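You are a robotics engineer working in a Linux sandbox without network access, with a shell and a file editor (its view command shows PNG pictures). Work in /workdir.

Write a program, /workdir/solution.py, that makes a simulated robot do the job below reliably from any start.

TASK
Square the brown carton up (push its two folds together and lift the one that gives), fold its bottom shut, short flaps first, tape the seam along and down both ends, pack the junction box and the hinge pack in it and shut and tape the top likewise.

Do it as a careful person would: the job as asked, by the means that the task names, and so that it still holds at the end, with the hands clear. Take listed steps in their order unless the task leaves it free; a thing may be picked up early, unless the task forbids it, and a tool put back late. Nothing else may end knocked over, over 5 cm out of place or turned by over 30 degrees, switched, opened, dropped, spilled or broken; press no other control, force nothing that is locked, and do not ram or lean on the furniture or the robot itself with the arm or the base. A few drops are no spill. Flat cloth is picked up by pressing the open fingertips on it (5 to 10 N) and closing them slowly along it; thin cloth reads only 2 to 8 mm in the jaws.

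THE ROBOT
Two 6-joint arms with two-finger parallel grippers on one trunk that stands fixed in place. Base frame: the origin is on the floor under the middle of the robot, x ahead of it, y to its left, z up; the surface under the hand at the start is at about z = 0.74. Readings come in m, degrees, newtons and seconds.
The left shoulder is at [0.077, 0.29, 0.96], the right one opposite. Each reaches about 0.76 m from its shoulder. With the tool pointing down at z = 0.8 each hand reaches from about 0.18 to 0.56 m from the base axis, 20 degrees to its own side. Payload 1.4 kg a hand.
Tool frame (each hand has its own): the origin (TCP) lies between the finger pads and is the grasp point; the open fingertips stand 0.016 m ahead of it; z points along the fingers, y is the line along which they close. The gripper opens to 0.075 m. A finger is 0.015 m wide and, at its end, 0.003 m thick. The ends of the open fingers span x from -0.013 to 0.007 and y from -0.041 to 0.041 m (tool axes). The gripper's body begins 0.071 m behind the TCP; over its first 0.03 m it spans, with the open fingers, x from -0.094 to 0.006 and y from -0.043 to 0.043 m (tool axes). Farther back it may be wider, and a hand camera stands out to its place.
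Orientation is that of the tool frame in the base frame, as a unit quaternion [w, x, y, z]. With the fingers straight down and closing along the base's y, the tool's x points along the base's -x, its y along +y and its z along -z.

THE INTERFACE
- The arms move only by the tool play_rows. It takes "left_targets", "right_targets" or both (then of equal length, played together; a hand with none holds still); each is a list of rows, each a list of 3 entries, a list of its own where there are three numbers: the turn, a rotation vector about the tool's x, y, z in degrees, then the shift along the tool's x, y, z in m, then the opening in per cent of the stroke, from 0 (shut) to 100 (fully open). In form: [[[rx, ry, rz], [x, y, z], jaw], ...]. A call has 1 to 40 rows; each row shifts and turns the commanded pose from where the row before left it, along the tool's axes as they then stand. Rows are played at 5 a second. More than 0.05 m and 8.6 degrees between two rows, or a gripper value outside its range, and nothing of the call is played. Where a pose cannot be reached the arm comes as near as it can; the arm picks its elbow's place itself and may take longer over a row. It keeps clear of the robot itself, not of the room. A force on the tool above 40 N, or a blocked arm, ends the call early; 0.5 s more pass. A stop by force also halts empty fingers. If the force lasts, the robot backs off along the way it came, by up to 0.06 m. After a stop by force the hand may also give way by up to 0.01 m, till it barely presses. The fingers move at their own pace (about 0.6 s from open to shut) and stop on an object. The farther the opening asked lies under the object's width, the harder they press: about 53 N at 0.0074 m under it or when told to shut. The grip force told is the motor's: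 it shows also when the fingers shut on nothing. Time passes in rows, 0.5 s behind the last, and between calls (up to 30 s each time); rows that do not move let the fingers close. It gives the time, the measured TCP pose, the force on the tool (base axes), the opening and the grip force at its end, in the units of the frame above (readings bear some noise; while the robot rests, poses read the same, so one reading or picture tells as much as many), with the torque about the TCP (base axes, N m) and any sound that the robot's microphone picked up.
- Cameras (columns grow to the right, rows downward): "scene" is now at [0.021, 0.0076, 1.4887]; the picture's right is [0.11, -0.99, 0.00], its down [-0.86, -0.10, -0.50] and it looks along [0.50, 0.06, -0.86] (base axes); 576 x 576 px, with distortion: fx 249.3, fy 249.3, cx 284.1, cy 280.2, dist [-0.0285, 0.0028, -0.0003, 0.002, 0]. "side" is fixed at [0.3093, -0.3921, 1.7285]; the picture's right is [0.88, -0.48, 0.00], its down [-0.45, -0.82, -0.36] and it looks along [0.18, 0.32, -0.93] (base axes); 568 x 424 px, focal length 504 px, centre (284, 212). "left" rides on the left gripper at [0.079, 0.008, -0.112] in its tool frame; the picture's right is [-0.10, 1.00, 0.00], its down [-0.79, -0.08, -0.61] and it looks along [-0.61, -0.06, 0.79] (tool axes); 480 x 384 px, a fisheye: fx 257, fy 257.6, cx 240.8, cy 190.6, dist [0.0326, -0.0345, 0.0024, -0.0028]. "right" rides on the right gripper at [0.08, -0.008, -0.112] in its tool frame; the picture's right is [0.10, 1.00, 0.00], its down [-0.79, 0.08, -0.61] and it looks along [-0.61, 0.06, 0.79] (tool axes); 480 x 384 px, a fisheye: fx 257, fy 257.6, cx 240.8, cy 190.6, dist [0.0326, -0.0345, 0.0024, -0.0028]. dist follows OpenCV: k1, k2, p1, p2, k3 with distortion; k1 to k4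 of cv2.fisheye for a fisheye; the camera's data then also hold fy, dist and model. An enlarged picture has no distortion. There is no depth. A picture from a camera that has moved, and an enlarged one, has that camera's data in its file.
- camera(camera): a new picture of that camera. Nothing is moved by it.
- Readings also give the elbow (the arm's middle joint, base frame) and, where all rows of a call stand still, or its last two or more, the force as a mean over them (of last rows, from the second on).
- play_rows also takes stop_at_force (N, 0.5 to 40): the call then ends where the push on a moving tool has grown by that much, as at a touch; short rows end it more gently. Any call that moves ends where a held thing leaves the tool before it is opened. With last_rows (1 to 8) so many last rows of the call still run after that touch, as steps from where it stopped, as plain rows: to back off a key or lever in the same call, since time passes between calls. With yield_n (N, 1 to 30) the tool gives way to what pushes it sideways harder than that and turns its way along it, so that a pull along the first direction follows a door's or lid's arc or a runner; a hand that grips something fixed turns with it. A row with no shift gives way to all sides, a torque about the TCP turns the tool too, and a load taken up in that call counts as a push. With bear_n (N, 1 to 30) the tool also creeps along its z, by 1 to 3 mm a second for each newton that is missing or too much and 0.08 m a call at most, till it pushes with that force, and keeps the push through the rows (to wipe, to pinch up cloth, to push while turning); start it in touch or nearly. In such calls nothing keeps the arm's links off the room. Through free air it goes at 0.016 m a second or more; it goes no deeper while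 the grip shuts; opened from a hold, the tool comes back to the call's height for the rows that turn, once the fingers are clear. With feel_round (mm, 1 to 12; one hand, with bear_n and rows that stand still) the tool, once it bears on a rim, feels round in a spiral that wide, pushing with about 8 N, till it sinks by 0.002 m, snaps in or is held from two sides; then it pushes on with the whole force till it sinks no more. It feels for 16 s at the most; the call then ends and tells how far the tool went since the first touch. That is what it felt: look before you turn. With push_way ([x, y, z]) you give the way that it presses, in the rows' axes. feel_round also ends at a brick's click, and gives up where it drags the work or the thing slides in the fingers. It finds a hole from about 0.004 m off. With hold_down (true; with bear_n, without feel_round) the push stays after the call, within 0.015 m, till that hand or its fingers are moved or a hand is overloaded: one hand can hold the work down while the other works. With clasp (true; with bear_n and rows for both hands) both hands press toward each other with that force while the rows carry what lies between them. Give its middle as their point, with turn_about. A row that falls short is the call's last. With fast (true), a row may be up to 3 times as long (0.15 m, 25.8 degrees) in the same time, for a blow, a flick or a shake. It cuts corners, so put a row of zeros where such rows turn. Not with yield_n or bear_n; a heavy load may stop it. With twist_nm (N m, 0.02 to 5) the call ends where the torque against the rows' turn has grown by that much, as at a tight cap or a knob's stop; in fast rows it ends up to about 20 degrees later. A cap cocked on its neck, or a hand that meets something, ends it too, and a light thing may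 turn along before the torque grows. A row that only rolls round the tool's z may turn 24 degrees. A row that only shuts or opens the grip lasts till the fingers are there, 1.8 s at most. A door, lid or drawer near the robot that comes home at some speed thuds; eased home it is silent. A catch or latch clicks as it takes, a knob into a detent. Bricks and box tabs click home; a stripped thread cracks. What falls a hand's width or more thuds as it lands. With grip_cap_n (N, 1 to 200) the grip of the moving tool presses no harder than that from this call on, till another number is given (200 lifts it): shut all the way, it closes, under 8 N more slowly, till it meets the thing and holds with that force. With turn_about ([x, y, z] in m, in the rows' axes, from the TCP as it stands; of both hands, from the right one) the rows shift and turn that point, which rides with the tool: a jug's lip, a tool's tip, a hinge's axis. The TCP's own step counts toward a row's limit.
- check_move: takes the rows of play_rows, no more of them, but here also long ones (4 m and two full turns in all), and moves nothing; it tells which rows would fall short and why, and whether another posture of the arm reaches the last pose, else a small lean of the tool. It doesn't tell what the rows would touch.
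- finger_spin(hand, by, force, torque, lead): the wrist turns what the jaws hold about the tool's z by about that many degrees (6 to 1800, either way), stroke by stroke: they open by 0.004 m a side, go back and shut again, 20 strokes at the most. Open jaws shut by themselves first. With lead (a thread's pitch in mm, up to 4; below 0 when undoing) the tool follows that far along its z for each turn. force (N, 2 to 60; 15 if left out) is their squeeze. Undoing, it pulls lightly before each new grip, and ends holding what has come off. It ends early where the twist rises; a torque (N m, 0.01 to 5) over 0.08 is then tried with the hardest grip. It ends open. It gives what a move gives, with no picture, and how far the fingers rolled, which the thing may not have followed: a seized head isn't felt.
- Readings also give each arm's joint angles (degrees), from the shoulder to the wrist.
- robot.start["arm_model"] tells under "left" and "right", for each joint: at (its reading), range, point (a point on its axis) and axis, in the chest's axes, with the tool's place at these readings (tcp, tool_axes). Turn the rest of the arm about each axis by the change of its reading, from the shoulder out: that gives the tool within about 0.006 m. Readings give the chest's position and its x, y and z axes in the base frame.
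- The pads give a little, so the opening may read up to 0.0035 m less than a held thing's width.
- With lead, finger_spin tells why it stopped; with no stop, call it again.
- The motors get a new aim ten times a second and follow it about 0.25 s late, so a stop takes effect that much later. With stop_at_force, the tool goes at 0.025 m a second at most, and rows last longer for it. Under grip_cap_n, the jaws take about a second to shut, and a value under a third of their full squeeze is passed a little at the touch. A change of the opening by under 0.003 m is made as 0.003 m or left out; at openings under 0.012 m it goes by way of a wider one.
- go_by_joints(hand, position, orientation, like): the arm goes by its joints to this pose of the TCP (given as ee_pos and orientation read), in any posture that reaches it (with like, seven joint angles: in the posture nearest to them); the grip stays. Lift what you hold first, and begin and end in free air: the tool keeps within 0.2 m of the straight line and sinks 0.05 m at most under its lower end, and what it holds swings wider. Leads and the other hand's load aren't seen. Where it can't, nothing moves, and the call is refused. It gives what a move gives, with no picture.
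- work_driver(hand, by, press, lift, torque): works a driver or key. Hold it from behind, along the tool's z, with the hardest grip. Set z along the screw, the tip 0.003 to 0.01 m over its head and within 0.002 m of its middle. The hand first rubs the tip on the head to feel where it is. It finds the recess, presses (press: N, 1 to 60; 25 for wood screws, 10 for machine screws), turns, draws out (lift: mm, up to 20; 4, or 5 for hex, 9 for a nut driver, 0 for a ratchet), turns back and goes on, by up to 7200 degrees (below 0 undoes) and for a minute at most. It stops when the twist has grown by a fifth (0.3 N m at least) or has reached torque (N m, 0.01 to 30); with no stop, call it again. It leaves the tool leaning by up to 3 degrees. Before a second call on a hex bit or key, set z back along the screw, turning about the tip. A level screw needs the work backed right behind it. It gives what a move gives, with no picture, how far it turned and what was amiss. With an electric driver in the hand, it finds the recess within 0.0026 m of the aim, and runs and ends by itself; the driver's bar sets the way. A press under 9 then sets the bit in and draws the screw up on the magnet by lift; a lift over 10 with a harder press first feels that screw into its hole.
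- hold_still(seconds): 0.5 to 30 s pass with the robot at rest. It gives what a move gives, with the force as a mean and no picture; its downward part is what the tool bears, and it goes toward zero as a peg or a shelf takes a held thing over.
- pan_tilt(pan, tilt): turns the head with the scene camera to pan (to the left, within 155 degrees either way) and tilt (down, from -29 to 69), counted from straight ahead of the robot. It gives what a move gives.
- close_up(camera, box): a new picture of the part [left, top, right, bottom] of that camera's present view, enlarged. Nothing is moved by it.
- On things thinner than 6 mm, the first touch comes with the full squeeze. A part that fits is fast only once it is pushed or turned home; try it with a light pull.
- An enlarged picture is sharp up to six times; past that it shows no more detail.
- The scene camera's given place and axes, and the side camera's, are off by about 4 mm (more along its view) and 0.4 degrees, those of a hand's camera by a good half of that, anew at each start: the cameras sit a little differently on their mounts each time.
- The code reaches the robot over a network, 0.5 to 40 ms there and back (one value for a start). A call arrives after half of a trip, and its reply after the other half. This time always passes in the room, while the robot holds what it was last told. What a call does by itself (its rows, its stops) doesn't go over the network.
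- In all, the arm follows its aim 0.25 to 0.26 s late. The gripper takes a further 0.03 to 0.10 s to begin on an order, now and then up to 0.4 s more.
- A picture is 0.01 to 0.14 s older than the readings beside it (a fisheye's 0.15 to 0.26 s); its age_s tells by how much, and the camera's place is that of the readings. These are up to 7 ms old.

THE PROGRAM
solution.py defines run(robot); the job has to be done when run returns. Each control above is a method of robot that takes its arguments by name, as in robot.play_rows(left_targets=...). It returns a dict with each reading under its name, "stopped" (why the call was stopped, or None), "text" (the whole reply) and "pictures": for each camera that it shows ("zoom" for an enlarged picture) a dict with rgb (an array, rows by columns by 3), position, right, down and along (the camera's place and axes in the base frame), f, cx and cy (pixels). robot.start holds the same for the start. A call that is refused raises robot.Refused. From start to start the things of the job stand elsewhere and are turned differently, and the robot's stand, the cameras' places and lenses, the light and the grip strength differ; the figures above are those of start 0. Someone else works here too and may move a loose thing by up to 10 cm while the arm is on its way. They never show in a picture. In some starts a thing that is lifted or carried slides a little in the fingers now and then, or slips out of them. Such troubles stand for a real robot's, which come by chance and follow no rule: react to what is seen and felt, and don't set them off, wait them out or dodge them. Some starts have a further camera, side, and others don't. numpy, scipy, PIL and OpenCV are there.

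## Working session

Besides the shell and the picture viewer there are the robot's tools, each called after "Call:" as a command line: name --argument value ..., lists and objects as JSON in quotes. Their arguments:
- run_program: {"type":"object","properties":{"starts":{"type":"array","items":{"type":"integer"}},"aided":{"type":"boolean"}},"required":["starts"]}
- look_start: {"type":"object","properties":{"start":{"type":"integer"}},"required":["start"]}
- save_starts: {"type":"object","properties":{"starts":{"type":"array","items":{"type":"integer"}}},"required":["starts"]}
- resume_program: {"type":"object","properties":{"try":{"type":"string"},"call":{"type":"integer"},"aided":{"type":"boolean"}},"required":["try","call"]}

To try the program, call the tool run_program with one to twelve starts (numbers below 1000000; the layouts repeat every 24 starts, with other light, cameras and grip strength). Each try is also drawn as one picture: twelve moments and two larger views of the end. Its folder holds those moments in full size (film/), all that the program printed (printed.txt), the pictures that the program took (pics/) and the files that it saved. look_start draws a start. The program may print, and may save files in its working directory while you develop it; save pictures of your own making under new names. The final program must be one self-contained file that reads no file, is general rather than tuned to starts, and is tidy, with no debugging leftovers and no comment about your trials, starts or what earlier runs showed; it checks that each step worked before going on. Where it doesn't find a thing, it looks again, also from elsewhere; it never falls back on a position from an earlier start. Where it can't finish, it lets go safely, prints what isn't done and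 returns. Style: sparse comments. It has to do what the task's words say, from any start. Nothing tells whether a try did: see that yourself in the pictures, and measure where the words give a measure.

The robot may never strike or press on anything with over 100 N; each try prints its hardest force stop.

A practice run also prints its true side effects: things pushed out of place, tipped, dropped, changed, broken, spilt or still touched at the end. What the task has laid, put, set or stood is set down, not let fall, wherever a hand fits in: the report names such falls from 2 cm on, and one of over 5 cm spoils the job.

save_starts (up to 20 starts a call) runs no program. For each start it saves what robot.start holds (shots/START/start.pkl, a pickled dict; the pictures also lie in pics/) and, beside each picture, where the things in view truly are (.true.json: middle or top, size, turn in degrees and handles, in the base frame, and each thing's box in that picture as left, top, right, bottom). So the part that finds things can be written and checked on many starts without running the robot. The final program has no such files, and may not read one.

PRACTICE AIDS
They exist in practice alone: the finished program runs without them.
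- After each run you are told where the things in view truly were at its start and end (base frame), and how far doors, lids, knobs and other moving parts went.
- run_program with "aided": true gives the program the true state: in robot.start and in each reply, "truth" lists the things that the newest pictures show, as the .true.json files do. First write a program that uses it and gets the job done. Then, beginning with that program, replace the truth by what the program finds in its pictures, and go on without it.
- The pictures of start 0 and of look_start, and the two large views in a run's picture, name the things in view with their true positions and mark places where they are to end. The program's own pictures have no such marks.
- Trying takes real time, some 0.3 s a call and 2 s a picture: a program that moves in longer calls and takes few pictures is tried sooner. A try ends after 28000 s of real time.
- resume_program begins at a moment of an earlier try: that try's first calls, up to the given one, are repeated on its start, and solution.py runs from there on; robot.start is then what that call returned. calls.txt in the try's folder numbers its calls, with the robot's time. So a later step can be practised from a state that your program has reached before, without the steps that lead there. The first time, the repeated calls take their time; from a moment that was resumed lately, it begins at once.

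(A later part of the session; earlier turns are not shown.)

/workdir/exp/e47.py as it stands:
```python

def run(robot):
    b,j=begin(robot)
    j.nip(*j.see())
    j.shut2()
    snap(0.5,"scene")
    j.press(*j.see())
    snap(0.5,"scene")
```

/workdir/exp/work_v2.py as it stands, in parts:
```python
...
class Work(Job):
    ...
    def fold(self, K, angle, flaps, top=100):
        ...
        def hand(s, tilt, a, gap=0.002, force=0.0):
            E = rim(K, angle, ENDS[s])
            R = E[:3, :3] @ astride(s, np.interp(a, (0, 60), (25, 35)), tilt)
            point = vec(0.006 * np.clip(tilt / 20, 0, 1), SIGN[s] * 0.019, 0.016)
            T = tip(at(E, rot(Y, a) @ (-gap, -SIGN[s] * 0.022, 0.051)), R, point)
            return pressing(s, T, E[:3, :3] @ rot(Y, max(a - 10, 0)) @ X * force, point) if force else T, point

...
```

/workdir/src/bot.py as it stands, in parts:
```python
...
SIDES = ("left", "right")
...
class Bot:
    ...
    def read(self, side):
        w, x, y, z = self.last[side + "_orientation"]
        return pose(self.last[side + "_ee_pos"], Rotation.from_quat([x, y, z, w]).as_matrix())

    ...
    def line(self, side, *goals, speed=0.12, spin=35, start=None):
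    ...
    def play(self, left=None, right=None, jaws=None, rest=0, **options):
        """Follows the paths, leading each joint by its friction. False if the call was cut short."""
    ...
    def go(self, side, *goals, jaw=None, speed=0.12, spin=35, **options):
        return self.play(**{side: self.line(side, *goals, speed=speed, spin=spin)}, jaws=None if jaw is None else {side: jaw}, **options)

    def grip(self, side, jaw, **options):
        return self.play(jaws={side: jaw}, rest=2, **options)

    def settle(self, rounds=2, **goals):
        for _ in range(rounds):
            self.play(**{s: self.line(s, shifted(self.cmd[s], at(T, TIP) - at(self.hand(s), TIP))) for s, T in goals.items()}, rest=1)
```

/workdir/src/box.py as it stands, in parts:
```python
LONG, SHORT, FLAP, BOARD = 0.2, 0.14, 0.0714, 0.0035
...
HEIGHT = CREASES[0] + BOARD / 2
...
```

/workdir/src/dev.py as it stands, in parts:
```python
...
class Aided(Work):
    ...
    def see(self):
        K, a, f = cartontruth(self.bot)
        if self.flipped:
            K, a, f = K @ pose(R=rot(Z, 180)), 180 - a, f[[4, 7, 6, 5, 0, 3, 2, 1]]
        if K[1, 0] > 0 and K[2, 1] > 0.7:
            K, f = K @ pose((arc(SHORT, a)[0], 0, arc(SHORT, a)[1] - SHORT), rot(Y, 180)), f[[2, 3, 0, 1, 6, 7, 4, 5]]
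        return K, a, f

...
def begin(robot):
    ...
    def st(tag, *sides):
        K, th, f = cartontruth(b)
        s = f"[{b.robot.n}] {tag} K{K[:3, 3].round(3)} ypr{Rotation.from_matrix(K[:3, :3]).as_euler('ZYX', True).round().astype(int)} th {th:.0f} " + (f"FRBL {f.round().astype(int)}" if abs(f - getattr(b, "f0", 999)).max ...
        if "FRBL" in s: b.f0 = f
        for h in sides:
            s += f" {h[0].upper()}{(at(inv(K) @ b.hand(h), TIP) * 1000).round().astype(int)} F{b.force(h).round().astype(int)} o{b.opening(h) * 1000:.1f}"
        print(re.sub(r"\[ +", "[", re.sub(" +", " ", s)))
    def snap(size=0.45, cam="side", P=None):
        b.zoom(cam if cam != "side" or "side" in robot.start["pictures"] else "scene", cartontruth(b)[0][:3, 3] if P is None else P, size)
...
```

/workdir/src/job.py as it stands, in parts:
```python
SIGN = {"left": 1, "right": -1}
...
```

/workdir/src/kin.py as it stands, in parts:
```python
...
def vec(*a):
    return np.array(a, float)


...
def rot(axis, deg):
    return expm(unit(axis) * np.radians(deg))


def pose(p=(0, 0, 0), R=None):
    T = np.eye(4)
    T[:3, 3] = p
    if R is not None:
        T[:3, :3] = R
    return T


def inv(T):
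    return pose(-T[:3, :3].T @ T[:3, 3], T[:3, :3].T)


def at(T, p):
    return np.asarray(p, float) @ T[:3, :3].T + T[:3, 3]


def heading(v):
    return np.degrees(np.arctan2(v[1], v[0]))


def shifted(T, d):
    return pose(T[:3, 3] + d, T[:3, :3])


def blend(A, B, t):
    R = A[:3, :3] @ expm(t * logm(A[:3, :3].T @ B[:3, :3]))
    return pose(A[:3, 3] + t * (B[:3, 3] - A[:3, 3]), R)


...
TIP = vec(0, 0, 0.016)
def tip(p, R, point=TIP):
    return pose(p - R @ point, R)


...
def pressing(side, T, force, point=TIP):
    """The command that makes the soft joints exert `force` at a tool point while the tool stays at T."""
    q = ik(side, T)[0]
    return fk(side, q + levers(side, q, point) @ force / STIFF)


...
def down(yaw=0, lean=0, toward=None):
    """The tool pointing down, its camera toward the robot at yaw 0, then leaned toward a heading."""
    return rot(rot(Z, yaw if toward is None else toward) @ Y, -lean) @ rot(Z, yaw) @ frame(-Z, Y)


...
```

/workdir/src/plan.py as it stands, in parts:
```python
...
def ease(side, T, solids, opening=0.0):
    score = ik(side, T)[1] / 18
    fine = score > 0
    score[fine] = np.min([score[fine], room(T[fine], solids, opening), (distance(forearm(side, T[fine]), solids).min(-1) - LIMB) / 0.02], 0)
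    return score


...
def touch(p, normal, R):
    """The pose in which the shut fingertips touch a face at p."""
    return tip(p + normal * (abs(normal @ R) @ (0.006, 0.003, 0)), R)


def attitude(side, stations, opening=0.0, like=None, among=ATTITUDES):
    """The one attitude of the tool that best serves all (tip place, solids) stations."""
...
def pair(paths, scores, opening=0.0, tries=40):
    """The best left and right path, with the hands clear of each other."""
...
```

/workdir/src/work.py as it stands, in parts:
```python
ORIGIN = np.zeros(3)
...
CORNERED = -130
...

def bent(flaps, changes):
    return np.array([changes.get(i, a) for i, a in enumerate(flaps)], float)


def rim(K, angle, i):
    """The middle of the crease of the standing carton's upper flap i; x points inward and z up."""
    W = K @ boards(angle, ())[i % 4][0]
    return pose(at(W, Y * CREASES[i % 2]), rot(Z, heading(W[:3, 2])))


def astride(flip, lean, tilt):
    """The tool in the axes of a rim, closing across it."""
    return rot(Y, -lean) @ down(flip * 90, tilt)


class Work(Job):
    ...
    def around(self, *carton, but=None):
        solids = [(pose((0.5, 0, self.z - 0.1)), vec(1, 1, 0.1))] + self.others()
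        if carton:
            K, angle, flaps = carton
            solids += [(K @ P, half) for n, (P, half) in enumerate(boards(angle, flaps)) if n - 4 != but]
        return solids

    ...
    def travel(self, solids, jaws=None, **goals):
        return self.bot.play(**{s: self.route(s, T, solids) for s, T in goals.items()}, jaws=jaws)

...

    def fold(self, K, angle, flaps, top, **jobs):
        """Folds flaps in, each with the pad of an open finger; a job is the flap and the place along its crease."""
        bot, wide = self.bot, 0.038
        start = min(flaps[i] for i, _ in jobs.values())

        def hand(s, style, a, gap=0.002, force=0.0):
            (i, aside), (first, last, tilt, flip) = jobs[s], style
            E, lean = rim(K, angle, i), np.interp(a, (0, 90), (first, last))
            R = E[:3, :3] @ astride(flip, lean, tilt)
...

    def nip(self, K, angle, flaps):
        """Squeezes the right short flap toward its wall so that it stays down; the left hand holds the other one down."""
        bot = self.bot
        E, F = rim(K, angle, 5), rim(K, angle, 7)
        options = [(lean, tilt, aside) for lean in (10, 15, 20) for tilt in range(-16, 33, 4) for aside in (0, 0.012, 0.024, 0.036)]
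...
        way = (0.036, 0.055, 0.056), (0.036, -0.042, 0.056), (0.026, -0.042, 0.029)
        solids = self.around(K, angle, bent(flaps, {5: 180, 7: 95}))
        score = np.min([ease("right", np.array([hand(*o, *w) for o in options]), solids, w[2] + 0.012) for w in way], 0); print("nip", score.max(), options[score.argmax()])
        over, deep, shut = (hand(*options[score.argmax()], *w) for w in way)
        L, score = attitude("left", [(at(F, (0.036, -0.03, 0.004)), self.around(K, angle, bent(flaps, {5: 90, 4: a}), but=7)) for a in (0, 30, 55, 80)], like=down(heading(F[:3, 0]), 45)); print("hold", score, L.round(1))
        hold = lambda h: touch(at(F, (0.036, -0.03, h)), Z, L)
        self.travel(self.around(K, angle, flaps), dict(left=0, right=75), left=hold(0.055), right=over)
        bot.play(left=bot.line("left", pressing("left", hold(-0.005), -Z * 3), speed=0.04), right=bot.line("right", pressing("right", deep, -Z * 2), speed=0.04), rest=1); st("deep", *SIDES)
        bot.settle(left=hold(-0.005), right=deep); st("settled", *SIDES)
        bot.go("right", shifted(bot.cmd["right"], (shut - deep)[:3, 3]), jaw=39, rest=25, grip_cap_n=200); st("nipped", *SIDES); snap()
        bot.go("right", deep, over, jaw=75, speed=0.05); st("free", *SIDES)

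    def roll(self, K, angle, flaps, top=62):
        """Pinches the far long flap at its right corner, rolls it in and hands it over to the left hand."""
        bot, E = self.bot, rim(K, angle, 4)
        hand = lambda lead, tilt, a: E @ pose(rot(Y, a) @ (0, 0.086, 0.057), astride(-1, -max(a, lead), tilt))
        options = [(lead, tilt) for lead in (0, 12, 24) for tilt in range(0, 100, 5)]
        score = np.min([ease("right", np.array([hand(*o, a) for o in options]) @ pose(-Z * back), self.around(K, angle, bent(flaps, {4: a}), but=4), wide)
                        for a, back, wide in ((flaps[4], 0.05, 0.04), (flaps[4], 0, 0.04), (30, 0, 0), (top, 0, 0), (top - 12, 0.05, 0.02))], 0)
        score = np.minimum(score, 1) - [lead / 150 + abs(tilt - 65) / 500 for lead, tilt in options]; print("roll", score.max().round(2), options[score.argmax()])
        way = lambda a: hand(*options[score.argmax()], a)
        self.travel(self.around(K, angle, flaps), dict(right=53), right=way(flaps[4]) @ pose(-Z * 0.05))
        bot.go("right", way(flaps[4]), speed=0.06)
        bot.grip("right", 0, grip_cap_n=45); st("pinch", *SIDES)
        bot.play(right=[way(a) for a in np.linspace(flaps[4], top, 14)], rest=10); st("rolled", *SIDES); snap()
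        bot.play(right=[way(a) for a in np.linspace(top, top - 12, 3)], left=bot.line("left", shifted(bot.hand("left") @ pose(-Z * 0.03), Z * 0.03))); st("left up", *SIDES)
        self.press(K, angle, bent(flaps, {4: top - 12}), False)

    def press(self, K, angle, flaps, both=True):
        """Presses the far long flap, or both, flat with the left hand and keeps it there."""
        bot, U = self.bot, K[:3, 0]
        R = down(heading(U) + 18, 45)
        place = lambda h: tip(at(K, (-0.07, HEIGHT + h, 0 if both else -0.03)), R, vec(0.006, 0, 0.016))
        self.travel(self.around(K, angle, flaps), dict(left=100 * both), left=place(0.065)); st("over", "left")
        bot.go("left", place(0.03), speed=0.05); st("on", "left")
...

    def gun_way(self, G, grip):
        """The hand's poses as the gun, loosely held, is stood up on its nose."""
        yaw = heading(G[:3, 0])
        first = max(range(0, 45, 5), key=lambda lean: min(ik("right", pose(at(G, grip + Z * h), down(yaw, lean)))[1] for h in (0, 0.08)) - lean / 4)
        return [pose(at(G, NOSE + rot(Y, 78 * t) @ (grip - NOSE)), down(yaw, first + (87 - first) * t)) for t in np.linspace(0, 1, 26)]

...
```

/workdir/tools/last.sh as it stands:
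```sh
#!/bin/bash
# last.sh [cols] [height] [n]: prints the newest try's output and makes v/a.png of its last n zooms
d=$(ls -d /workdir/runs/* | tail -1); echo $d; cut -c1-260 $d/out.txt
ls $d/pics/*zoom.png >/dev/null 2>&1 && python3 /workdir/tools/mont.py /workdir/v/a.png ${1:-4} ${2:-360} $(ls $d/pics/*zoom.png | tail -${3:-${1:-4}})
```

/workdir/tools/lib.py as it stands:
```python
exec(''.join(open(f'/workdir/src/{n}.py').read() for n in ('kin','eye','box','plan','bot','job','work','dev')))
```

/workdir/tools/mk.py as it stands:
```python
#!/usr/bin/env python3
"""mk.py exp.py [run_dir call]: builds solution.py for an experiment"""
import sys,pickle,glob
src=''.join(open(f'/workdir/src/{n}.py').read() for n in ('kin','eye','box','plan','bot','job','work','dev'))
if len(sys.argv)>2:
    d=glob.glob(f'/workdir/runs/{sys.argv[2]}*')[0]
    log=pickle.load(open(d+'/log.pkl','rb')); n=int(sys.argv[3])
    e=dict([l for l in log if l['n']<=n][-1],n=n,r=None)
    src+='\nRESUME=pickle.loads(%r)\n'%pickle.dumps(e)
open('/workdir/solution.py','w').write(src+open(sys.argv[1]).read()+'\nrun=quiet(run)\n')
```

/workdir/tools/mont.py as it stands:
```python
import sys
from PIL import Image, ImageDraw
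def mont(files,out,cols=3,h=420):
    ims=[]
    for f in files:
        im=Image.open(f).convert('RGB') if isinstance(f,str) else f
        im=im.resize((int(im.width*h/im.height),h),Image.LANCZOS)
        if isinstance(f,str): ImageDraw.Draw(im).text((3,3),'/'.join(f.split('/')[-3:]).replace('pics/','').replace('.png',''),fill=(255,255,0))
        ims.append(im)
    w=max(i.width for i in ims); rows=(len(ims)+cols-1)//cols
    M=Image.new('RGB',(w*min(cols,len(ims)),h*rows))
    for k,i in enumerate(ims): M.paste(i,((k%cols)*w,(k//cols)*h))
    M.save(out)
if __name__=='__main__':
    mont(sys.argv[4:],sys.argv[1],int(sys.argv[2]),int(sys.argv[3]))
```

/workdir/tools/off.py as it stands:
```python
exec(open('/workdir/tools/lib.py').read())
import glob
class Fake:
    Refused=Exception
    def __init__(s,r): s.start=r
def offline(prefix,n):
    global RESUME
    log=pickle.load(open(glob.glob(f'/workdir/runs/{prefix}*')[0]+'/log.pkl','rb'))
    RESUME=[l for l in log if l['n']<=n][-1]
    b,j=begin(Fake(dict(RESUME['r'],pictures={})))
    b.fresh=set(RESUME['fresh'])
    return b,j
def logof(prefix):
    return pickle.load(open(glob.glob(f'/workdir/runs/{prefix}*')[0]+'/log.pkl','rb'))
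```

Call:
resume_program --try "081_start10" --call 86 --aided true

```text
start 10: the program ran to its end; ended at 238 s after 39 calls; force stops 0; side effects: carton back is still touched; carton left bottom is still touched; carton back bottom is still touched; picture: runs/084_start10/film.png
truly, at the start (base frame, m): brown carton middle [0.485, -0.015, 0.75], turned -84.0 degrees; junction box middle [0.399, 0.188, 0.769], turned -84.0 degrees; brown carton inside top [0.446, -0.019, 0.822], turned -84.0 degrees; hinge pack middle [0.544, 0.283, 0.765], turned 23.0 degrees; brown carton right bottom flap middle [0.425, -0.192, 0.753], turned to -0.0 degrees (shut 90.0, open 0.0); red tape gun middle [0.555, -0.399, 0.777], turned 6.0 degrees; brown carton back bottom flap middle [0.418, -0.162, 0.759], turned to 0.0 degrees (shut 90.0, open 0.0); brown carton back wall middle [0.499, -0.154, 0.759], turned to 178.0 degrees (shut 90.0, open 0.0)
truly, at the end (base frame, m): brown carton middle [0.298, -0.095, 0.865], turned -55.0 degrees; junction box middle [0.392, 0.347, 0.769], turned -85.0 degrees; brown carton inside top [0.356, -0.054, 0.904], turned -55.0 degrees; hinge pack middle [0.544, 0.283, 0.765], turned 23.0 degrees; brown carton left bottom flap middle [0.319, -0.003, 0.906], turned to 91.0 degrees (shut 90.0, open 0.0); brown carton left wall middle [0.299, 0.027, 0.865], turned to 87.2 degrees (shut 90.0, open 0.0); brown carton front bottom flap middle [0.297, -0.095, 0.946], turned to -0.7 degrees (shut 90.0, open 0.0); brown carton back bottom flap middle [0.405, -0.027, 0.942], turned to 27.7 degrees (shut 90.0, open 0.0); brown carton back wall middle [0.419, -0.018, 0.865], turned to 92.8 degrees (shut 90.0, open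 0.0); brown carton right bottom flap middle [0.398, -0.11, 0.907], turned to 89.7 degrees (shut 90.0, open 0.0); brown carton left top flap middle [0.299, 0.027, 0.787], turned to -1.2 degrees (shut 90.0, open 0.0); brown carton back top flap middle [0.42, -0.017, 0.784], turned to -2.5 degrees (shut 90.0, open 0.0); brown carton right wall middle [0.417, -0.14, 0.865], turned to 87.2 degrees (shut 90.0, open 0.0); brown carton front top flap middle [0.299, -0.095, 0.784], turned to 1.8 degrees (shut 90.0, open 0.0)
truly, parts that move: brown carton right bottom flap turns from 90 (shut) to 0 (open) degrees: -0 at the start, -0 to 152.2 on the way, 89.7 at the end; brown carton back bottom flap turns from 90 (shut) to 0 (open) degrees: 0 at the start, -4.5 to 60.9 on the way, 27.7 at the end; brown carton back wall turns from 90 (shut) to 0 (open) degrees: 178 at the start, 91.3 to 178 on the way, 92.8 at the end; brown carton left bottom flap turns from 90 (shut) to 0 (open) degrees: 54.4 at the start, 54.4 to 100.5 on the way, 91 at the end; brown carton front bottom flap turns from 90 (shut) to 0 (open) degrees: 1 at the start, -7 to 3.3 on the way, -0.7 at the end; brown carton left wall turns from 90 (shut) to 0 (open) degrees: 87.4 at the start, 87.2 to 88.7 on the way, 87.2 at the end; brown carton right wall turns from 90 (shut) to 0 (open) degrees: 87.4 at the start, 87.2 to 88.7 on the way, 87.2 at the end; brown carton right top flap turns from 90 (shut) to 0 (open) degrees: 1.1 at the start, 1.1 to 1.1 on the way, 1.1 at the end
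```

```bash
cd /workdir; tools/last.sh 5 300 | tail -n +10
```

```text
roll 0.82 (0, 75)
[97] pinch K[0.429 -0.048 0.865] ypr[-107 0 -90] th 89 FRBL [1 90 0 94 0 1 1 -1] L[-69 -44 -31] F[1 -1 2] o0.0 R[74 -94 78] F[0 -1 2] o2.6
[98] rolled K[0.424 -0.048 0.865] ypr[-108 0 -90] th 87 FRBL [1 90 61 92 2 1 1 -1] L[-68 -45 -31] F[1 -1 3] o0.0 R[77 -67 36] F[1 -1 3] o2.6
[100] left up K[0.433 -0.042 0.875] ypr[-106 1 -83] th 87 FRBL [1 90 46 84 0 1 1 -1] L[-81 -91 -21] F[-5 1 -2] o0.0 R[79 -77 45] F[1 1 -1] o2.6
[101] over K[0.433 -0.042 0.874] ypr[-107 1 -83] th 87 L[-55 -96 36] F[1 -1 0] o0.0
[102] on K[0.426 -0.043 0.869] ypr[-107 0 -86] th 87 FRBL [1 90 47 84 4 1 1 -1] L[-54 -82 47] F[6 -2 4] o0.0
[104] handed K[0.407 -0.045 0.865] ypr[-107 0 -90] th 87 FRBL [1 90 31 80 2 1 1 -1] L[-61 -88 59] F[4 0 1] o0.0 R[121 -89 49] F[2 0 0] o18.6
[105] on K[0.388 -0.048 0.865] ypr[-99 0 -90] th 87 L[-67 -52 78] F[0 1 4] o0.0
[106] on K[0.386 -0.048 0.865] ypr[-98 0 -90] th 87 L[-69 -41 77] F[1 1 21] o0.0
fold right 1.0 (25, 35, 16, 1)
[108] touch K[0.386 -0.048 0.865] ypr[-98 0 -90] th 87 L[-68 -42 77] F[0 1 20] o0.0 R[15 -105 -50] F[-2 -3 -1] o38.7
[109] fold 19 2.5 K[0.39 -0.049 0.866] ypr[-99 0 -91] th 88 FRBL [2 90 28 79 2 1 2 -1] L[-69 -42 76] F[2 0 18] o0.0 R[14 -107 -46] F[-4 -1 1] o38.7
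[110] fold 31 1.5 K[0.398 -0.052 0.865] ypr[-97 0 -90] th 88 FRBL [3 90 28 79 1 1 8 -1] L[-69 -42 76] F[1 1 18] o0.0 R[14 -99 -46] F[-3 0 3] o38.7
[111] fold 44 1.3 K[0.397 -0.042 0.865] ypr[-67 0 -90] th 88 FRBL [3 90 28 80 1 1 0 -1] L[-62 30 84] F[4 2 3] o0.0 R[13 -88 -52] F[-3 -2 4] o38.7
[112] fold 56 1.0 K[0.398 -0.042 0.865] ypr[-66 0 -90] th 88 L[-63 31 85] F[3 2 3] o0.0 R[13 -78 -51] F[-5 0 6] o39.0
[113] fold 69 1.0 K[0.405 -0.04 0.865] ypr[-64 0 -90] th 87 FRBL [-1 90 28 79 -1 1 1 -1] L[-62 31 85] F[5 3 4] o0.0 R[13 -71 -54] F[-5 -2 7] o38.7
[114] fold 83 1.0 K[0.406 -0.04 0.865] ypr[-64 0 -90] th 87 FRBL [-6 90 28 79 -2 1 2 -1] L[-62 31 86] F[4 2 4] o0.0 R[14 -63 -55] F[-7 -3 10] o38.1
[118] released K[0.371 -0.057 0.901] ypr[-71 -1 -102] th 87 L[-83 46 112] F[1 1 1] o0.0 R[13 -79 -57] F[-2 -1 -3] o37.1
[119] shut K[0.385 -0.038 0.865] ypr[-67 0 -90] th 87 FRBL [-1 90 28 79 0 1 2 -1]
[121] over K[0.374 -0.041 0.865] ypr[-62 0 -90] th 87 L[-67 -121 43] F[3 6 4] o74.2
[122] on K[0.373 -0.042 0.865] ypr[-62 0 -90] th 87 L[-55 -82 23] F[1 -1 0] o74.9
[123] on K[0.357 -0.049 0.865] ypr[-55 -1 -89] th 87 L[-66 -53 43] F[0 1 6] o60.2
[124] on K[0.356 -0.054 0.865] ypr[-55 0 -90] th 87 FRBL [-1 90 28 91 2 1 -2 -1] L[-72 -38 49] F[-1 2 20] o45.4
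```

View /workdir/v/a.png

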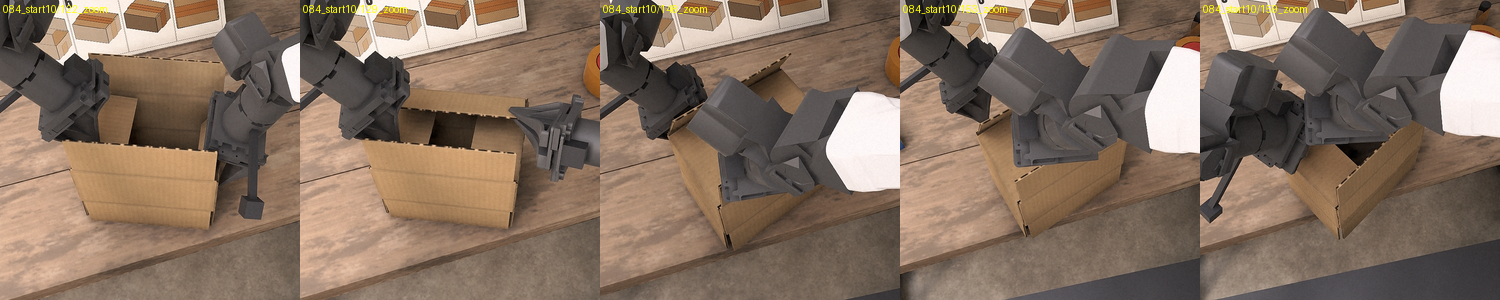

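```bash
cd /workdir; python3 - <<'E'
s=open('src/work.py').read()
a=s.index("    def fold(self"); b=s.index("    def nip")
new='''    def fold(self, K, angle, flaps, top, aside, **jobs):
        """Folds two opposite flaps in against each other, each with the pad of an open finger."""
        bot, wide = self.bot, 0.038
        start = np.mean([flaps[i] for i in jobs.values()])
        own = lambda i, a: a + (flaps[i] - start) * (top - a) / (top - start)

        def hand(s, style, a, gap=0.002, force=0.0):
            first, last, tilt, flip = style
            E = rim(K, angle, jobs[s])
            R = E[:3, :3] @ astride(flip, np.interp(a, (0, 90), (first, last)), tilt)
            point = vec(np.clip(tilt / 3000, -0.004, 0.006), flip * wide / 2, 0.016)
            T = tip(at(E, rot(Y, own(jobs[s], a)) @ (-gap, -SIGN[s] * aside, 0.051)), R, point)
            return pressing(s, T, E[:3, :3] @ rot(Y, max(a - 10, 0)) @ X * force, point) if force else T

        options = [(first, first + more, tilt, flip) for first in (-15, -5, 5, 15, 25) for more in (-20, -5, 10, 25) for tilt in range(0, 70, 8) for flip in (1, -1)]
        stations = list(zip((start, *np.linspace(start, 80, 4)), (0.03, 0, 0, 0, 0)))
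        paths = {s: np.array([[shifted(hand(s, o, a), Z * up) for a, up in stations] for o in options]) for s in SIDES}
        scores = {s: np.min([ease(s, paths[s][:, k], self.around(K, angle, bent(flaps, {n: own(n, a) for n in jobs.values()}), but=i), wide) for k, (a, _) in enumerate(stations)], 0).clip(None, 1)
                  - abs(np.array(options)[:, :3] - (25, 35, 16)).sum(1) / 500 for s, i in jobs.items()}
        score, picks = pair(paths, scores, wide)
        styles = {s: options[n] for s, n in picks.items()}; print("fold", round(score, 2), styles)
        way = lambda s, *args, **more: hand(s, styles[s], *args, **more)
        self.travel(self.around(K, angle, flaps), dict.fromkeys(SIDES, 51), **{s: shifted(way(s, start, 0.012), Z * 0.035) for s in SIDES})
        bot.play(**{s: bot.line(s, way(s, start, 0.012), way(s, start, force=1), speed=0.04) for s in SIDES}); st("touch", *SIDES)
        slant = lambda poses: heading(sum(at(inv(rim(K, angle, jobs[s])) @ poses(s), TIP + Y * styles[s][3] * wide / 2) for s in SIDES)[::-2])
        now, force = start, 2.5
        for _ in range(16):
            aim = min(now + 14, top)
            ok = bot.play(**{s: [blend(bot.cmd[s], way(s, aim, force=force), t) for t in (0.5, 1)] for s in SIDES})
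            now = aim + slant(bot.hand) - slant(lambda s: way(s, aim)); st(f"fold {now:.0f} {force:.1f}", *SIDES)
            force = np.clip(force + np.clip((aim - now - 3) / 5, -1, 2), 1, 12)
            if not ok or now > top - 6:
                break
        self.robot.hold_still(seconds=3); snap()
        bot.play(**{s: [way(s, top - 30 * t, force=force * max(0, 0.6 - t)) for t in np.linspace(0.2, 1, 5)] for s in SIDES})
        bot.play(**{s: bot.line(s, shifted(bot.cmd[s] @ pose(-Z * 0.02), Z * 0.04), speed=0.07) for s in SIDES}); st("released", *SIDES)

'''
s=s[:a]+new+s[b:]
a=s.index("        bot.play(right=[way(a) for a in np.linspace(flaps[4], top, 14)]"); b=s.index("    def gun_way")
s=s[:a]+'''        bot.play(right=[pressing("right", way(a), -Z * a / 25, ORIGIN) for a in np.linspace(flaps[4], top, 14)], rest=20); st("rolled", *SIDES)
        bot.play(right=[way(a) for a in np.linspace(top, top / 2, 6)])
        bot.grip("right", 25)
        bot.play(right=bot.line("right", way(top / 2) @ pose(-Z * 0.05)), left=bot.line("left", shifted(bot.hand("left") @ pose(-Z * 0.04), Z * 0.02))); st("free", *SIDES)

    def press(self, K, angle, flaps):
        """Presses both long flaps flat with the left hand and keeps it there."""
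        bot = self.bot
        R = down(heading(K[:3, 0]) + 22, 50)
        place = lambda h: tip(at(K, (-0.065, HEIGHT + h, 0)), R, vec(0.006, 0, 0.016))
        self.travel(self.around(K, angle, flaps), dict(left=100), left=place(0.065)); st("over", "left")
        bot.go("left", place(0.03), speed=0.05); st("on", "left")
        bot.go("left", pressing("left", place(0.015), -Z * 6), speed=0.04, jaw=75); st("on", "left")
        bot.go("left", pressing("left", place(0), -Z * 16), speed=0.05, jaw=55, rest=1); st("on", "left")

    def shut(self):
        self.fold(*self.see(), 100, 0.022, left=7, right=5)
        self.nip(*self.see())
        self.shut2()

    def shut2(self):
        self.roll(*self.see())
        self.fold(*self.see(), 86, 0.01, left=6, right=4)

'''+s[b:]
s=s.replace("(top - 12, 0.05, 0.02)","(top / 2, 0.05, 0.02)")
open('src/work.py','w').write(s)
E
cat > /tmp/a.py <<'E'
exec(open('/workdir/tools/off.py').read())
b,j=offline('080',72)
class Stop(Exception): pass
def tr(*a,**k): raise Stop
j.travel=tr
import time
for z in (0.865,0.795):
  for x,y,yaw in ((0.4,-0.04,-108),(0.45,0.03,-108),(0.52,-0.04,-108),(0.45,-0.04,-115)):
    print('--',z,x,y,yaw)
    K=pose((x,y,z),rot(Z,yaw)@rot(X,90)); f=np.zeros(8); f[:4]=90*(z<0.8)
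    for aside in (0,0.03):
      t=time.time()
      try: j.fold(K,90,bent(f,{5:90,7:80,4:28}),86,aside,left=6,right=4)
      except Stop: pass
print(time.time()-t)
E
python3 /tmp/a.py | paste -s -d' ' | sed 's/--/\n/g'; sed -i '/j.nip/d' exp/e47.py; python3 tools/mk.py exp/e47.py 084 94
```

```text
 0.865 0.4 -0.04 -108 fold 0.04 {'left': (25, 50, 40, -1), 'right': (25, 50, 64, -1)} fold 0.14 {'left': (25, 50, 48, -1), 'right': (25, 50, 64, -1)} 
 0.865 0.45 0.03 -108 fold 0.04 {'left': (25, 50, 40, -1), 'right': (25, 50, 64, -1)} fold 0.14 {'left': (25, 50, 48, -1), 'right': (25, 50, 64, -1)} 
 0.865 0.52 -0.04 -108 fold 0.24 {'left': (25, 50, 0, 1), 'right': (15, 40, 64, -1)} fold 0.25 {'left': (25, 50, 56, -1), 'right': (25, 50, 64, -1)} 
 0.865 0.45 -0.04 -115 fold 0.09 {'left': (15, 40, 56, -1), 'right': (15, 40, 64, -1)} fold 0.14 {'left': (25, 50, 48, -1), 'right': (25, 50, 64, -1)} 
 0.795 0.4 -0.04 -108 fold 0.04 {'left': (25, 50, 40, -1), 'right': (25, 50, 64, -1)} fold 0.04 {'left': (25, 50, 40, -1), 'right': (25, 50, 64, -1)} 
 0.795 0.45 0.03 -108 fold 0.04 {'left': (25, 50, 40, -1), 'right': (25, 50, 64, -1)} fold 0.04 {'left': (25, 50, 40, -1), 'right': (25, 50, 64, -1)} 
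 0.795 0.52 -0.04 -108 fold 0.14 {'left': (25, 50, 48, -1), 'right': (25, 50, 64, -1)} fold 0.17 {'left': (25, 35, 64, -1), 'right': (25, 50, 64, -1)} 
 0.795 0.45 -0.04 -115 fold 0.04 {'left': (25, 50, 40, -1), 'right': (25, 50, 64, -1)} fold 0.14 {'left': (25, 50, 48, -1), 'right': (25, 50, 64, -1)} 3.540949583053589
```

Call:
resume_program --try "084_start10" --call 94 --aided true

```text
start 10: the program ran to its end; ended at 237 s after 30 calls; force stops 0; side effects: carton back bottom is still touched; picture: runs/085_start10/film.png
truly, at the start (base frame, m): brown carton middle [0.485, -0.015, 0.75], turned -84.0 degrees; junction box middle [0.399, 0.188, 0.769], turned -84.0 degrees; brown carton inside top [0.446, -0.019, 0.822], turned -84.0 degrees; hinge pack middle [0.544, 0.283, 0.765], turned 23.0 degrees; brown carton right bottom flap middle [0.425, -0.192, 0.753], turned to -0.0 degrees (shut 90.0, open 0.0); red tape gun middle [0.555, -0.399, 0.777], turned 6.0 degrees; brown carton back bottom flap middle [0.418, -0.162, 0.759], turned to 0.0 degrees (shut 90.0, open 0.0); brown carton back wall middle [0.499, -0.154, 0.759], turned to 178.0 degrees (shut 90.0, open 0.0)
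truly, at the end (base frame, m): brown carton middle [0.407, -0.038, 0.864], turned -108.0 degrees; junction box middle [0.392, 0.347, 0.769], turned -85.0 degrees; brown carton inside top [0.475, -0.06, 0.904], turned -108.0 degrees; hinge pack middle [0.544, 0.283, 0.765], turned 23.0 degrees; brown carton left bottom flap middle [0.493, 0.0, 0.906], turned to 90.0 degrees (shut 90.0, open 0.0); brown carton left wall middle [0.506, 0.034, 0.864], turned to 87.2 degrees (shut 90.0, open 0.0); brown carton front bottom flap middle [0.406, -0.037, 0.946], turned to -1.5 degrees (shut 90.0, open 0.0); brown carton back bottom flap middle [0.508, -0.077, 0.91], turned to 90.3 degrees (shut 90.0, open 0.0); brown carton right bottom flap middle [0.455, -0.126, 0.906], turned to 90.0 degrees (shut 90.0, open 0.0); brown carton back wall middle [0.542, -0.088, 0.864], turned to 92.8 degrees (shut 90.0, open 0.0); brown carton left top flap middle [0.506, 0.034, 0.787], turned to -1.2 degrees (shut 90.0, open 0.0); brown carton right wall middle [0.443, -0.16, 0.865], turned to 87.2 degrees (shut 90.0, open 0.0); brown carton back top flap middle [0.537, -0.087, 0.783], turned to 7.3 degrees (shut 90.0, open 0.0); brown carton front top flap middle [0.403, -0.036, 0.783], turned to -7.5 degrees (shut 90.0, open 0.0); brown carton right top flap middle [0.443, -0.159, 0.787], turned to 1.1 degrees (shut 90.0, open 0.0); leaflet middle [0.829, -0.04, 0.881], turned -84.0 degrees
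truly, parts that move: brown carton right bottom flap turns from 90 (shut) to 0 (open) degrees: -0 at the start, -0 to 152.2 on the way, 90 at the end; brown carton back bottom flap turns from 90 (shut) to 0 (open) degrees: 0 at the start, -4.5 to 90.4 on the way, 90.3 at the end; brown carton back wall turns from 90 (shut) to 0 (open) degrees: 178 at the start, 91.1 to 178 on the way, 92.8 at the end; brown carton left bottom flap turns from 90 (shut) to 0 (open) degrees: 54.4 at the start, 54.4 to 100.5 on the way, 90 at the end; brown carton front bottom flap turns from 90 (shut) to 0 (open) degrees: 1 at the start, -7 to 16.9 on the way, -1.5 at the end; brown carton left wall turns from 90 (shut) to 0 (open) degrees: 87.4 at the start, 87.2 to 88.9 on the way, 87.2 at the end; brown carton right wall turns from 90 (shut) to 0 (open) degrees: 87.4 at the start, 87.2 to 88.9 on the way, 87.2 at the end; brown carton right top flap turns from 90 (shut) to 0 (open) degrees: 1.1 at the start, 1.1 to 1.1 on the way, 1.1 at the end
```

```bash
cd /workdir; tools/last.sh 5 300
```

```text
/workdir/runs/085_start10
roll 0.82 (0, 75)
[97] pinch K[0.428 -0.049 0.865] ypr[-108 0 -90] th 89 FRBL [1 90 -1 94 0 1 1 -1] L[-69 -44 -31] F[1 -1 2] o0.0 R[73 -95 79] F[0 0 2] o2.6
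[98] rolled K[0.424 -0.047 0.865] ypr[-108 0 -90] th 87 FRBL [1 90 62 93 2 1 2 -1] L[-68 -44 -32] F[1 -1 3] o0.0 R[77 -66 36] F[0 -1 5] o2.6
[101] free K[0.426 -0.046 0.865] ypr[-107 0 -90] th 87 FRBL [1 90 31 80 1 1 2 -1] L[-94 -94 -33] F[-6 1 -2] o0.0 R[125 -100 44] F[1 1 -2] o18.6
fold 0.35 {'left': (15, 40, 56, -1), 'right': (25, 50, 64, -1)}
[103] touch K[0.421 -0.045 0.865] ypr[-107 0 -90] th 87 L[13 -105 -51] F[-6 2 0] o38.1 R[12 -105 40] F[6 0 1] o38.7
[104] fold 19 2.5 K[0.421 -0.045 0.865] ypr[-107 0 -90] th 87 L[12 -104 -49] F[-4 2 5] o38.4 R[12 -104 38] F[4 0 4] o39.0
[105] fold 21 3.9 K[0.421 -0.045 0.865] ypr[-107 0 -90] th 87 L[12 -103 -47] F[-7 3 6] o38.4 R[12 -103 37] F[5 -2 6] o39.0
[106] fold 23 5.8 K[0.422 -0.046 0.865] ypr[-107 0 -90] th 87 FRBL [3 90 33 81 0 1 1 -1] L[12 -103 -46] F[-9 3 7] o38.7 R[12 -103 36] F[8 -2 6] o39.0
[107] fold 25 7.6 K[0.423 -0.046 0.865] ypr[-107 0 -90] th 88 L[12 -102 -46] F[-10 4 9] o38.7 R[12 -102 34] F[8 -3 8] o39.0
[108] fold 27 9.5 K[0.423 -0.046 0.865] ypr[-107 0 -90] th 88 FRBL [5 90 36 82 0 1 2 -1] L[12 -102 -44] F[-12 6 10] o38.7 R[12 -101 33] F[9 -3 7] o39.0
[109] fold 29 11.3 K[0.423 -0.047 0.865] ypr[-107 0 -90] th 88 L[11 -102 -42] F[-13 6 12] o39.0 R[12 -100 32] F[11 -5 11] o39.0
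[110] fold 32 12.0 K[0.424 -0.047 0.865] ypr[-107 0 -90] th 88 FRBL [10 90 40 83 -1 1 3 -1] L[12 -102 -41] F[-12 6 13] o39.0 R[12 -98 30] F[10 -2 10] o39.0
[111] fold 41 12.0 K[0.429 -0.049 0.865] ypr[-107 0 -90] th 88 FRBL [17 90 55 86 -3 1 6 -1] L[11 -101 -37] F[-8 2 9] o38.4 R[11 -92 21] F[4 -1 8] o38.7
[112] fold 78 12.0 K[0.46 -0.057 0.865] ypr[-114 0 -90] th 88 FRBL [8 90 81 89 -3 1 3 -1] L[6 -82 -49] F[-5 2 7] o38.4 R[22 -73 -42] F[3 1 7] o38.7
[113] fold 97 11.0 K[0.478 -0.066 0.862] ypr[-114 0 -90] th 87 FRBL [-7 92 90 90 -19 1 17 -1] L[6 -65 -59] F[-2 3 15] o39.0 R[20 -60 -43] F[-3 -2 14] o37.8
!! stopped stopped in row 5 (left hand): the held thing left the tool; the commanded pose is now the measured one
[118] released K[0.479 -0.059 0.865] ypr[-109 0 -90] th 87 FRBL [-2 90 49 84 -7 1 6 -1] L[0 -135 -77] F[0 -1 -2] o38.1 R[35 -134 -27] F[-1 1 -1] o38.7
[120] over K[0.479 -0.059 0.865] ypr[-109 0 -90] th 87 L[-56 -113 2] F[-7 2 -2] o74.9
[121] on K[0.479 -0.059 0.865] ypr[-109 0 -90] th 87 L[-56 -85 4] F[5 -2 2] o74.9
[122] on K[0.472 -0.059 0.865] ypr[-108 0 -90] th 87 FRBL [-2 90 82 89 -5 1 5 -1] L[-61 -54 12] F[0 0 5] o57.3
[123] on K[0.476 -0.06 0.864] ypr[-108 0 -90] th 87 FRBL [-2 90 90 90 -8 1 7 -1] L[-64 -42 8] F[-1 0 18] o42.6
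```

View /workdir/v/a.png

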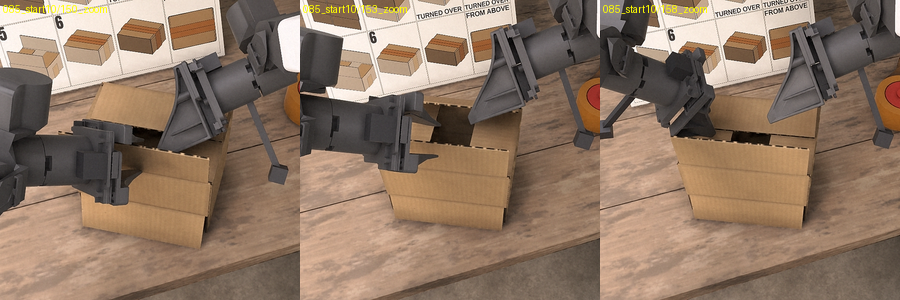

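```bash
cd /workdir; python3 - <<'E'
s=open('src/work.py').read(); old=open('exp/work_v2.py').read()
a=s.index("    def fold(self"); b=s.index("    def gun_way")
fold=old[old.index("    def fold(self"):old.index("    def nip")].replace("astride(s,","astride(SIGN[s],")
new=fold+'''    def nip(self, K, angle, flaps):
        """Squeezes the right short flap toward its wall so that it stays down; the left hand holds the other one down."""
        bot = self.bot
        E, F = rim(K, angle, 5), rim(K, angle, 7)
        options = [(lean, tilt, aside) for lean in (10, 15, 20) for tilt in range(-16, 33, 4) for aside in (0, 0.012, 0.024, 0.036)]
        hand = lambda lean, tilt, aside, inside, h, wide: tip(at(E, (inside, aside, h)), E[:3, :3] @ astride(-1, lean, tilt), vec(0, wide / 2, 0.016))
        way = (0.036, 0.055, 0.056), (0.036, -0.042, 0.056), (0.028, -0.042, 0.029)
        solids = self.around(K, angle, bent(flaps, {5: 180, 7: 95}))
        score = np.min([ease("right", np.array([hand(*o, *w) for o in options]), solids, w[2] + 0.012) for w in way], 0); print("nip", score.max().round(2), options[score.argmax()])
        over, deep, shut = (hand(*options[score.argmax()], *w) for w in way)
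        L, score = attitude("left", [(at(F, (0.034, aside, 0.004)), self.around(K, angle, bent(flaps, {4: far, 5: 90, 6: near}), but=7))
                                     for aside, far, near in ((-0.025, 40, 0), (-0.025, 64, 0), (0.005, 31, 40))], like=down(heading(F[:3, 0]) + 22, 50)); print("hold", score.round(2), L[:, 2].round(1), L[:, 0].round(1))
        hold = lambda h: touch(at(F, (0.034, -0.025, h)), Z, L)
        self.travel(self.around(K, angle, flaps), dict(left=0, right=75), left=hold(0.055), right=over)
        bot.play(left=bot.line("left", pressing("left", hold(-0.005), -Z * 3), speed=0.04), right=bot.line("right", pressing("right", deep, -Z * 2), speed=0.04), rest=1); st("deep", *SIDES)
        bot.settle(right=deep); st("settled", *SIDES)
        bot.go("right", shifted(bot.cmd["right"], (shut - deep)[:3, 3]), jaw=39, rest=25, grip_cap_n=200); st("nipped", *SIDES)
        bot.go("right", deep, over, jaw=75, speed=0.05); st("free", *SIDES)

    def pinch(self, K, angle, flaps, i):
        """Pinches a long flap at its right corner; gives the hand's way between two angles of the flap."""
        bot, E, flip = self.bot, rim(K, angle, i), i - 5
        hand = lambda lead, tilt, a: E @ pose(rot(Y, a) @ (0, -0.086 * flip, 0.057), astride(flip, -max(a, lead), tilt))
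        options = [(lead, tilt) for lead in (-12, 0, 12, 24) for tilt in range(0, 100, 5)]
        score = np.min([ease("right", np.array([hand(*o, a) for o in options]) @ pose(-Z * back), self.around(K, angle, bent(flaps, {i: a}), but=i), wide)
                        for a, back, wide in ((flaps[i], 0.05, 0.04), (flaps[i], 0, 0.04), (30, 0.05, 0.02), (45, 0, 0), (ROLLED, 0, 0))], 0)
        score = np.minimum(score, 1) - [abs(lead) / 150 + abs(tilt - 65) / 500 for lead, tilt in options]; print("roll", score.max().round(2), options[score.argmax()])
        way = lambda a: hand(*options[score.argmax()], a)
        self.travel(self.around(K, angle, flaps), dict(right=53), right=way(flaps[i]) @ pose(-Z * 0.05))
        bot.go("right", way(flaps[i]), speed=0.06)
        bot.grip("right", 0, grip_cap_n=45); st("pinch", *SIDES)
        return lambda a, b, down: [pressing("right", way(a + t * (b - a)), -Z * np.interp(t, (0, 1), down), ORIGIN) for t in np.linspace(0, 1, 2 + int(abs(b - a) / 5))]

    def roll(self, K, angle, flaps):
        """Rolls the long flaps in one after the other; then the left hand catches both."""
        bot = self.bot

        def let_go():
            bot.grip("right", 25)
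            bot.go("right", bot.cmd["right"] @ pose(-Z * 0.055)); st("free", *SIDES)

        way = self.pinch(K, angle, flaps, 4)
        bot.play(right=way(flaps[4], ROLLED, (0, 2.5)), rest=20); st("rolled", *SIDES)
        bot.play(right=way(ROLLED, 32, (2.5, 0)))
        let_go()
        bot.go("left", shifted(bot.cmd["left"], -K[:3, 2] * 0.03), speed=0.04); st("slid", "left")
        way = self.pinch(K, angle, bent(flaps, {4: 32}), 6)
        bot.play(right=way(flaps[6], 42, (0, 3.5))); st("rolled", *SIDES); snap()
        bot.go("left", shifted(bot.hand("left") @ pose(-Z * 0.06), Z * 0.005), speed=0.06); st("out", *SIDES)
        bot.play(right=way(42, ROLLED, (3.5, 4))); st("rolled", *SIDES)
        self.straddle(K, angle, bent(flaps, {4: 32, 6: ROLLED})); snap()
        bot.play(right=way(ROLLED, 45, (4, 0))); st("back", *SIDES)
        let_go()
        self.press(K)

    def lid_hold(self, K, h, aside=0.0):
        return tip(at(K, (-0.068, HEIGHT + h, aside)), down(heading(K[:3, 0]) + 22, 50), vec(0.006, 0, 0.016))

    def straddle(self, K, angle, flaps):
        aside = FLAP / 2 * (np.sin(np.radians(flaps[4])) - np.sin(np.radians(flaps[6])))
        self.travel(self.around(K, angle, flaps), dict(left=100), left=self.lid_hold(K, 0.08, aside)); st("over", "left")
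        self.bot.go("left", self.lid_hold(K, 0.045, aside), self.lid_hold(K, 0.035), speed=0.04); st("astride", "left")

    def press(self, K):
        """Presses both long flaps flat with the left hand and keeps it there."""
        self.bot.go("left", pressing("left", self.lid_hold(K, 0.015), -Z * 6), speed=0.04, jaw=75); st("on", "left")
        self.bot.go("left", pressing("left", self.lid_hold(K, 0), -Z * 16), speed=0.05, jaw=55, rest=1); st("on", "left")

    def shut(self):
        self.fold(*self.see())
        self.nip(*self.see())
        self.roll(*self.see())

'''
s=s[:a]+new+s[b:]
s=s.replace("ENDS, LIDS = dict(left=7, right=5), dict(left=6, right=4)","ENDS = dict(left=7, right=5)\nROLLED = 63")
open('src/work.py','w').write(s)
E
cat > /tmp/a.py <<'E'
exec(open('/workdir/tools/off.py').read())
b,j=offline('080',72)
class Stop(Exception): pass
def tr(*a,**k): raise Stop
j.travel=tr
for z in (0.865,0.795):
  for x,y,yaw in ((0.4,-0.04,-108),(0.45,-0.04,-108),(0.45,0.03,-108),(0.49,0.0,-108),(0.53,-0.04,-108),(0.47,-0.04,-115),(0.47,-0.04,-100)):
    print('--',z,x,y,yaw)
    K=pose((x,y,z),rot(Z,yaw)@rot(X,90)); f=np.zeros(8); f[:4]=90*(z<0.8)
    for fn in (lambda:j.nip(K,90,bent(f,{5:55,7:55})),lambda:j.pinch(K,90,bent(f,{5:90,7:90}),4),lambda:j.pinch(K,90,bent(f,{5:90,7:90,4:32}),6)):
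      try: fn()
      except Stop: pass
E
python3 /tmp/a.py | grep -v nip| paste -s -d' ' | sed 's/--/\n/g'
cat > exp/e47.py <<'E'

def run(robot):
    b,j=begin(robot)
    j.nip(*j.see())
    j.roll(*j.see())
    snap(0.5,"scene")
E
python3 tools/mk.py exp/e47.py 081 86
```

```text
 0.865 0.4 -0.04 -108 hold 0.91 [-0.3 -0.9 -0.3] [ 0.1  0.3 -0.9] roll 0.3 (0, 80) roll 0.49 (0, 85) 
 0.865 0.45 -0.04 -108 hold 0.91 [-0.3 -0.9 -0.3] [ 0.1  0.3 -0.9] roll 0.75 (12, 80) roll 0.54 (0, 85) 
 0.865 0.45 0.03 -108 hold 0.99 [ 0.2 -0.7 -0.6] [-0.9 -0.4  0.2] roll 0.81 (0, 80) roll 0.76 (0, 85) 
 0.865 0.49 0.0 -108 hold 0.99 [ 0.2 -0.7 -0.6] [-0.9 -0.4  0.2] roll 0.94 (0, 80) roll 0.76 (0, 85) 
 0.865 0.53 -0.04 -108 hold 0.99 [ 0.2 -0.7 -0.6] [-0.9 -0.4  0.2] roll 0.8 (12, 80) roll 0.65 (0, 90) 
 0.865 0.47 -0.04 -115 hold 1.0 [ 0.  -0.8 -0.6] [-0.9 -0.3  0.4] roll 0.7 (0, 80) roll 0.76 (0, 85) 
 0.865 0.47 -0.04 -100 hold 0.79 [-0.1 -0.9 -0.3] [-0.   0.3 -0.9] roll 0.59 (0, 75) roll 0.25 (0, 75) 
 0.795 0.4 -0.04 -108 hold 0.91 [-0.3 -0.9 -0.3] [ 0.1  0.3 -0.9] roll -0.01 (0, 20) roll 0.29 (0, 80) 
 0.795 0.45 -0.04 -108 hold 0.91 [-0.3 -0.9 -0.3] [ 0.1  0.3 -0.9] roll 0.21 (0, 65) roll 0.45 (0, 80) 
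 0.795 0.45 0.03 -108 hold 0.99 [ 0.2 -0.7 -0.6] [-0.9 -0.4  0.2] roll 0.24 (0, 65) roll 0.45 (0, 80) 
 0.795 0.49 0.0 -108 hold 0.99 [ 0.2 -0.7 -0.6] [-0.9 -0.4  0.2] roll 0.32 (0, 75) roll 0.65 (0, 85) 
 0.795 0.53 -0.04 -108 hold 0.99 [ 0.2 -0.7 -0.6] [-0.9 -0.4  0.2] roll 0.59 (0, 75) roll 0.58 (0, 85) 
 0.795 0.47 -0.04 -115 hold 1.0 [ 0.  -0.8 -0.6] [-1.  -0.2  0.2] roll 0.17 (0, 65) roll 0.45 (0, 80) 
 0.795 0.47 -0.04 -100 hold 0.79 [-0.1 -0.9 -0.3] [-0.   0.3 -0.9] roll 0.59 (0, 75) roll 0.25 (0, 75)
```

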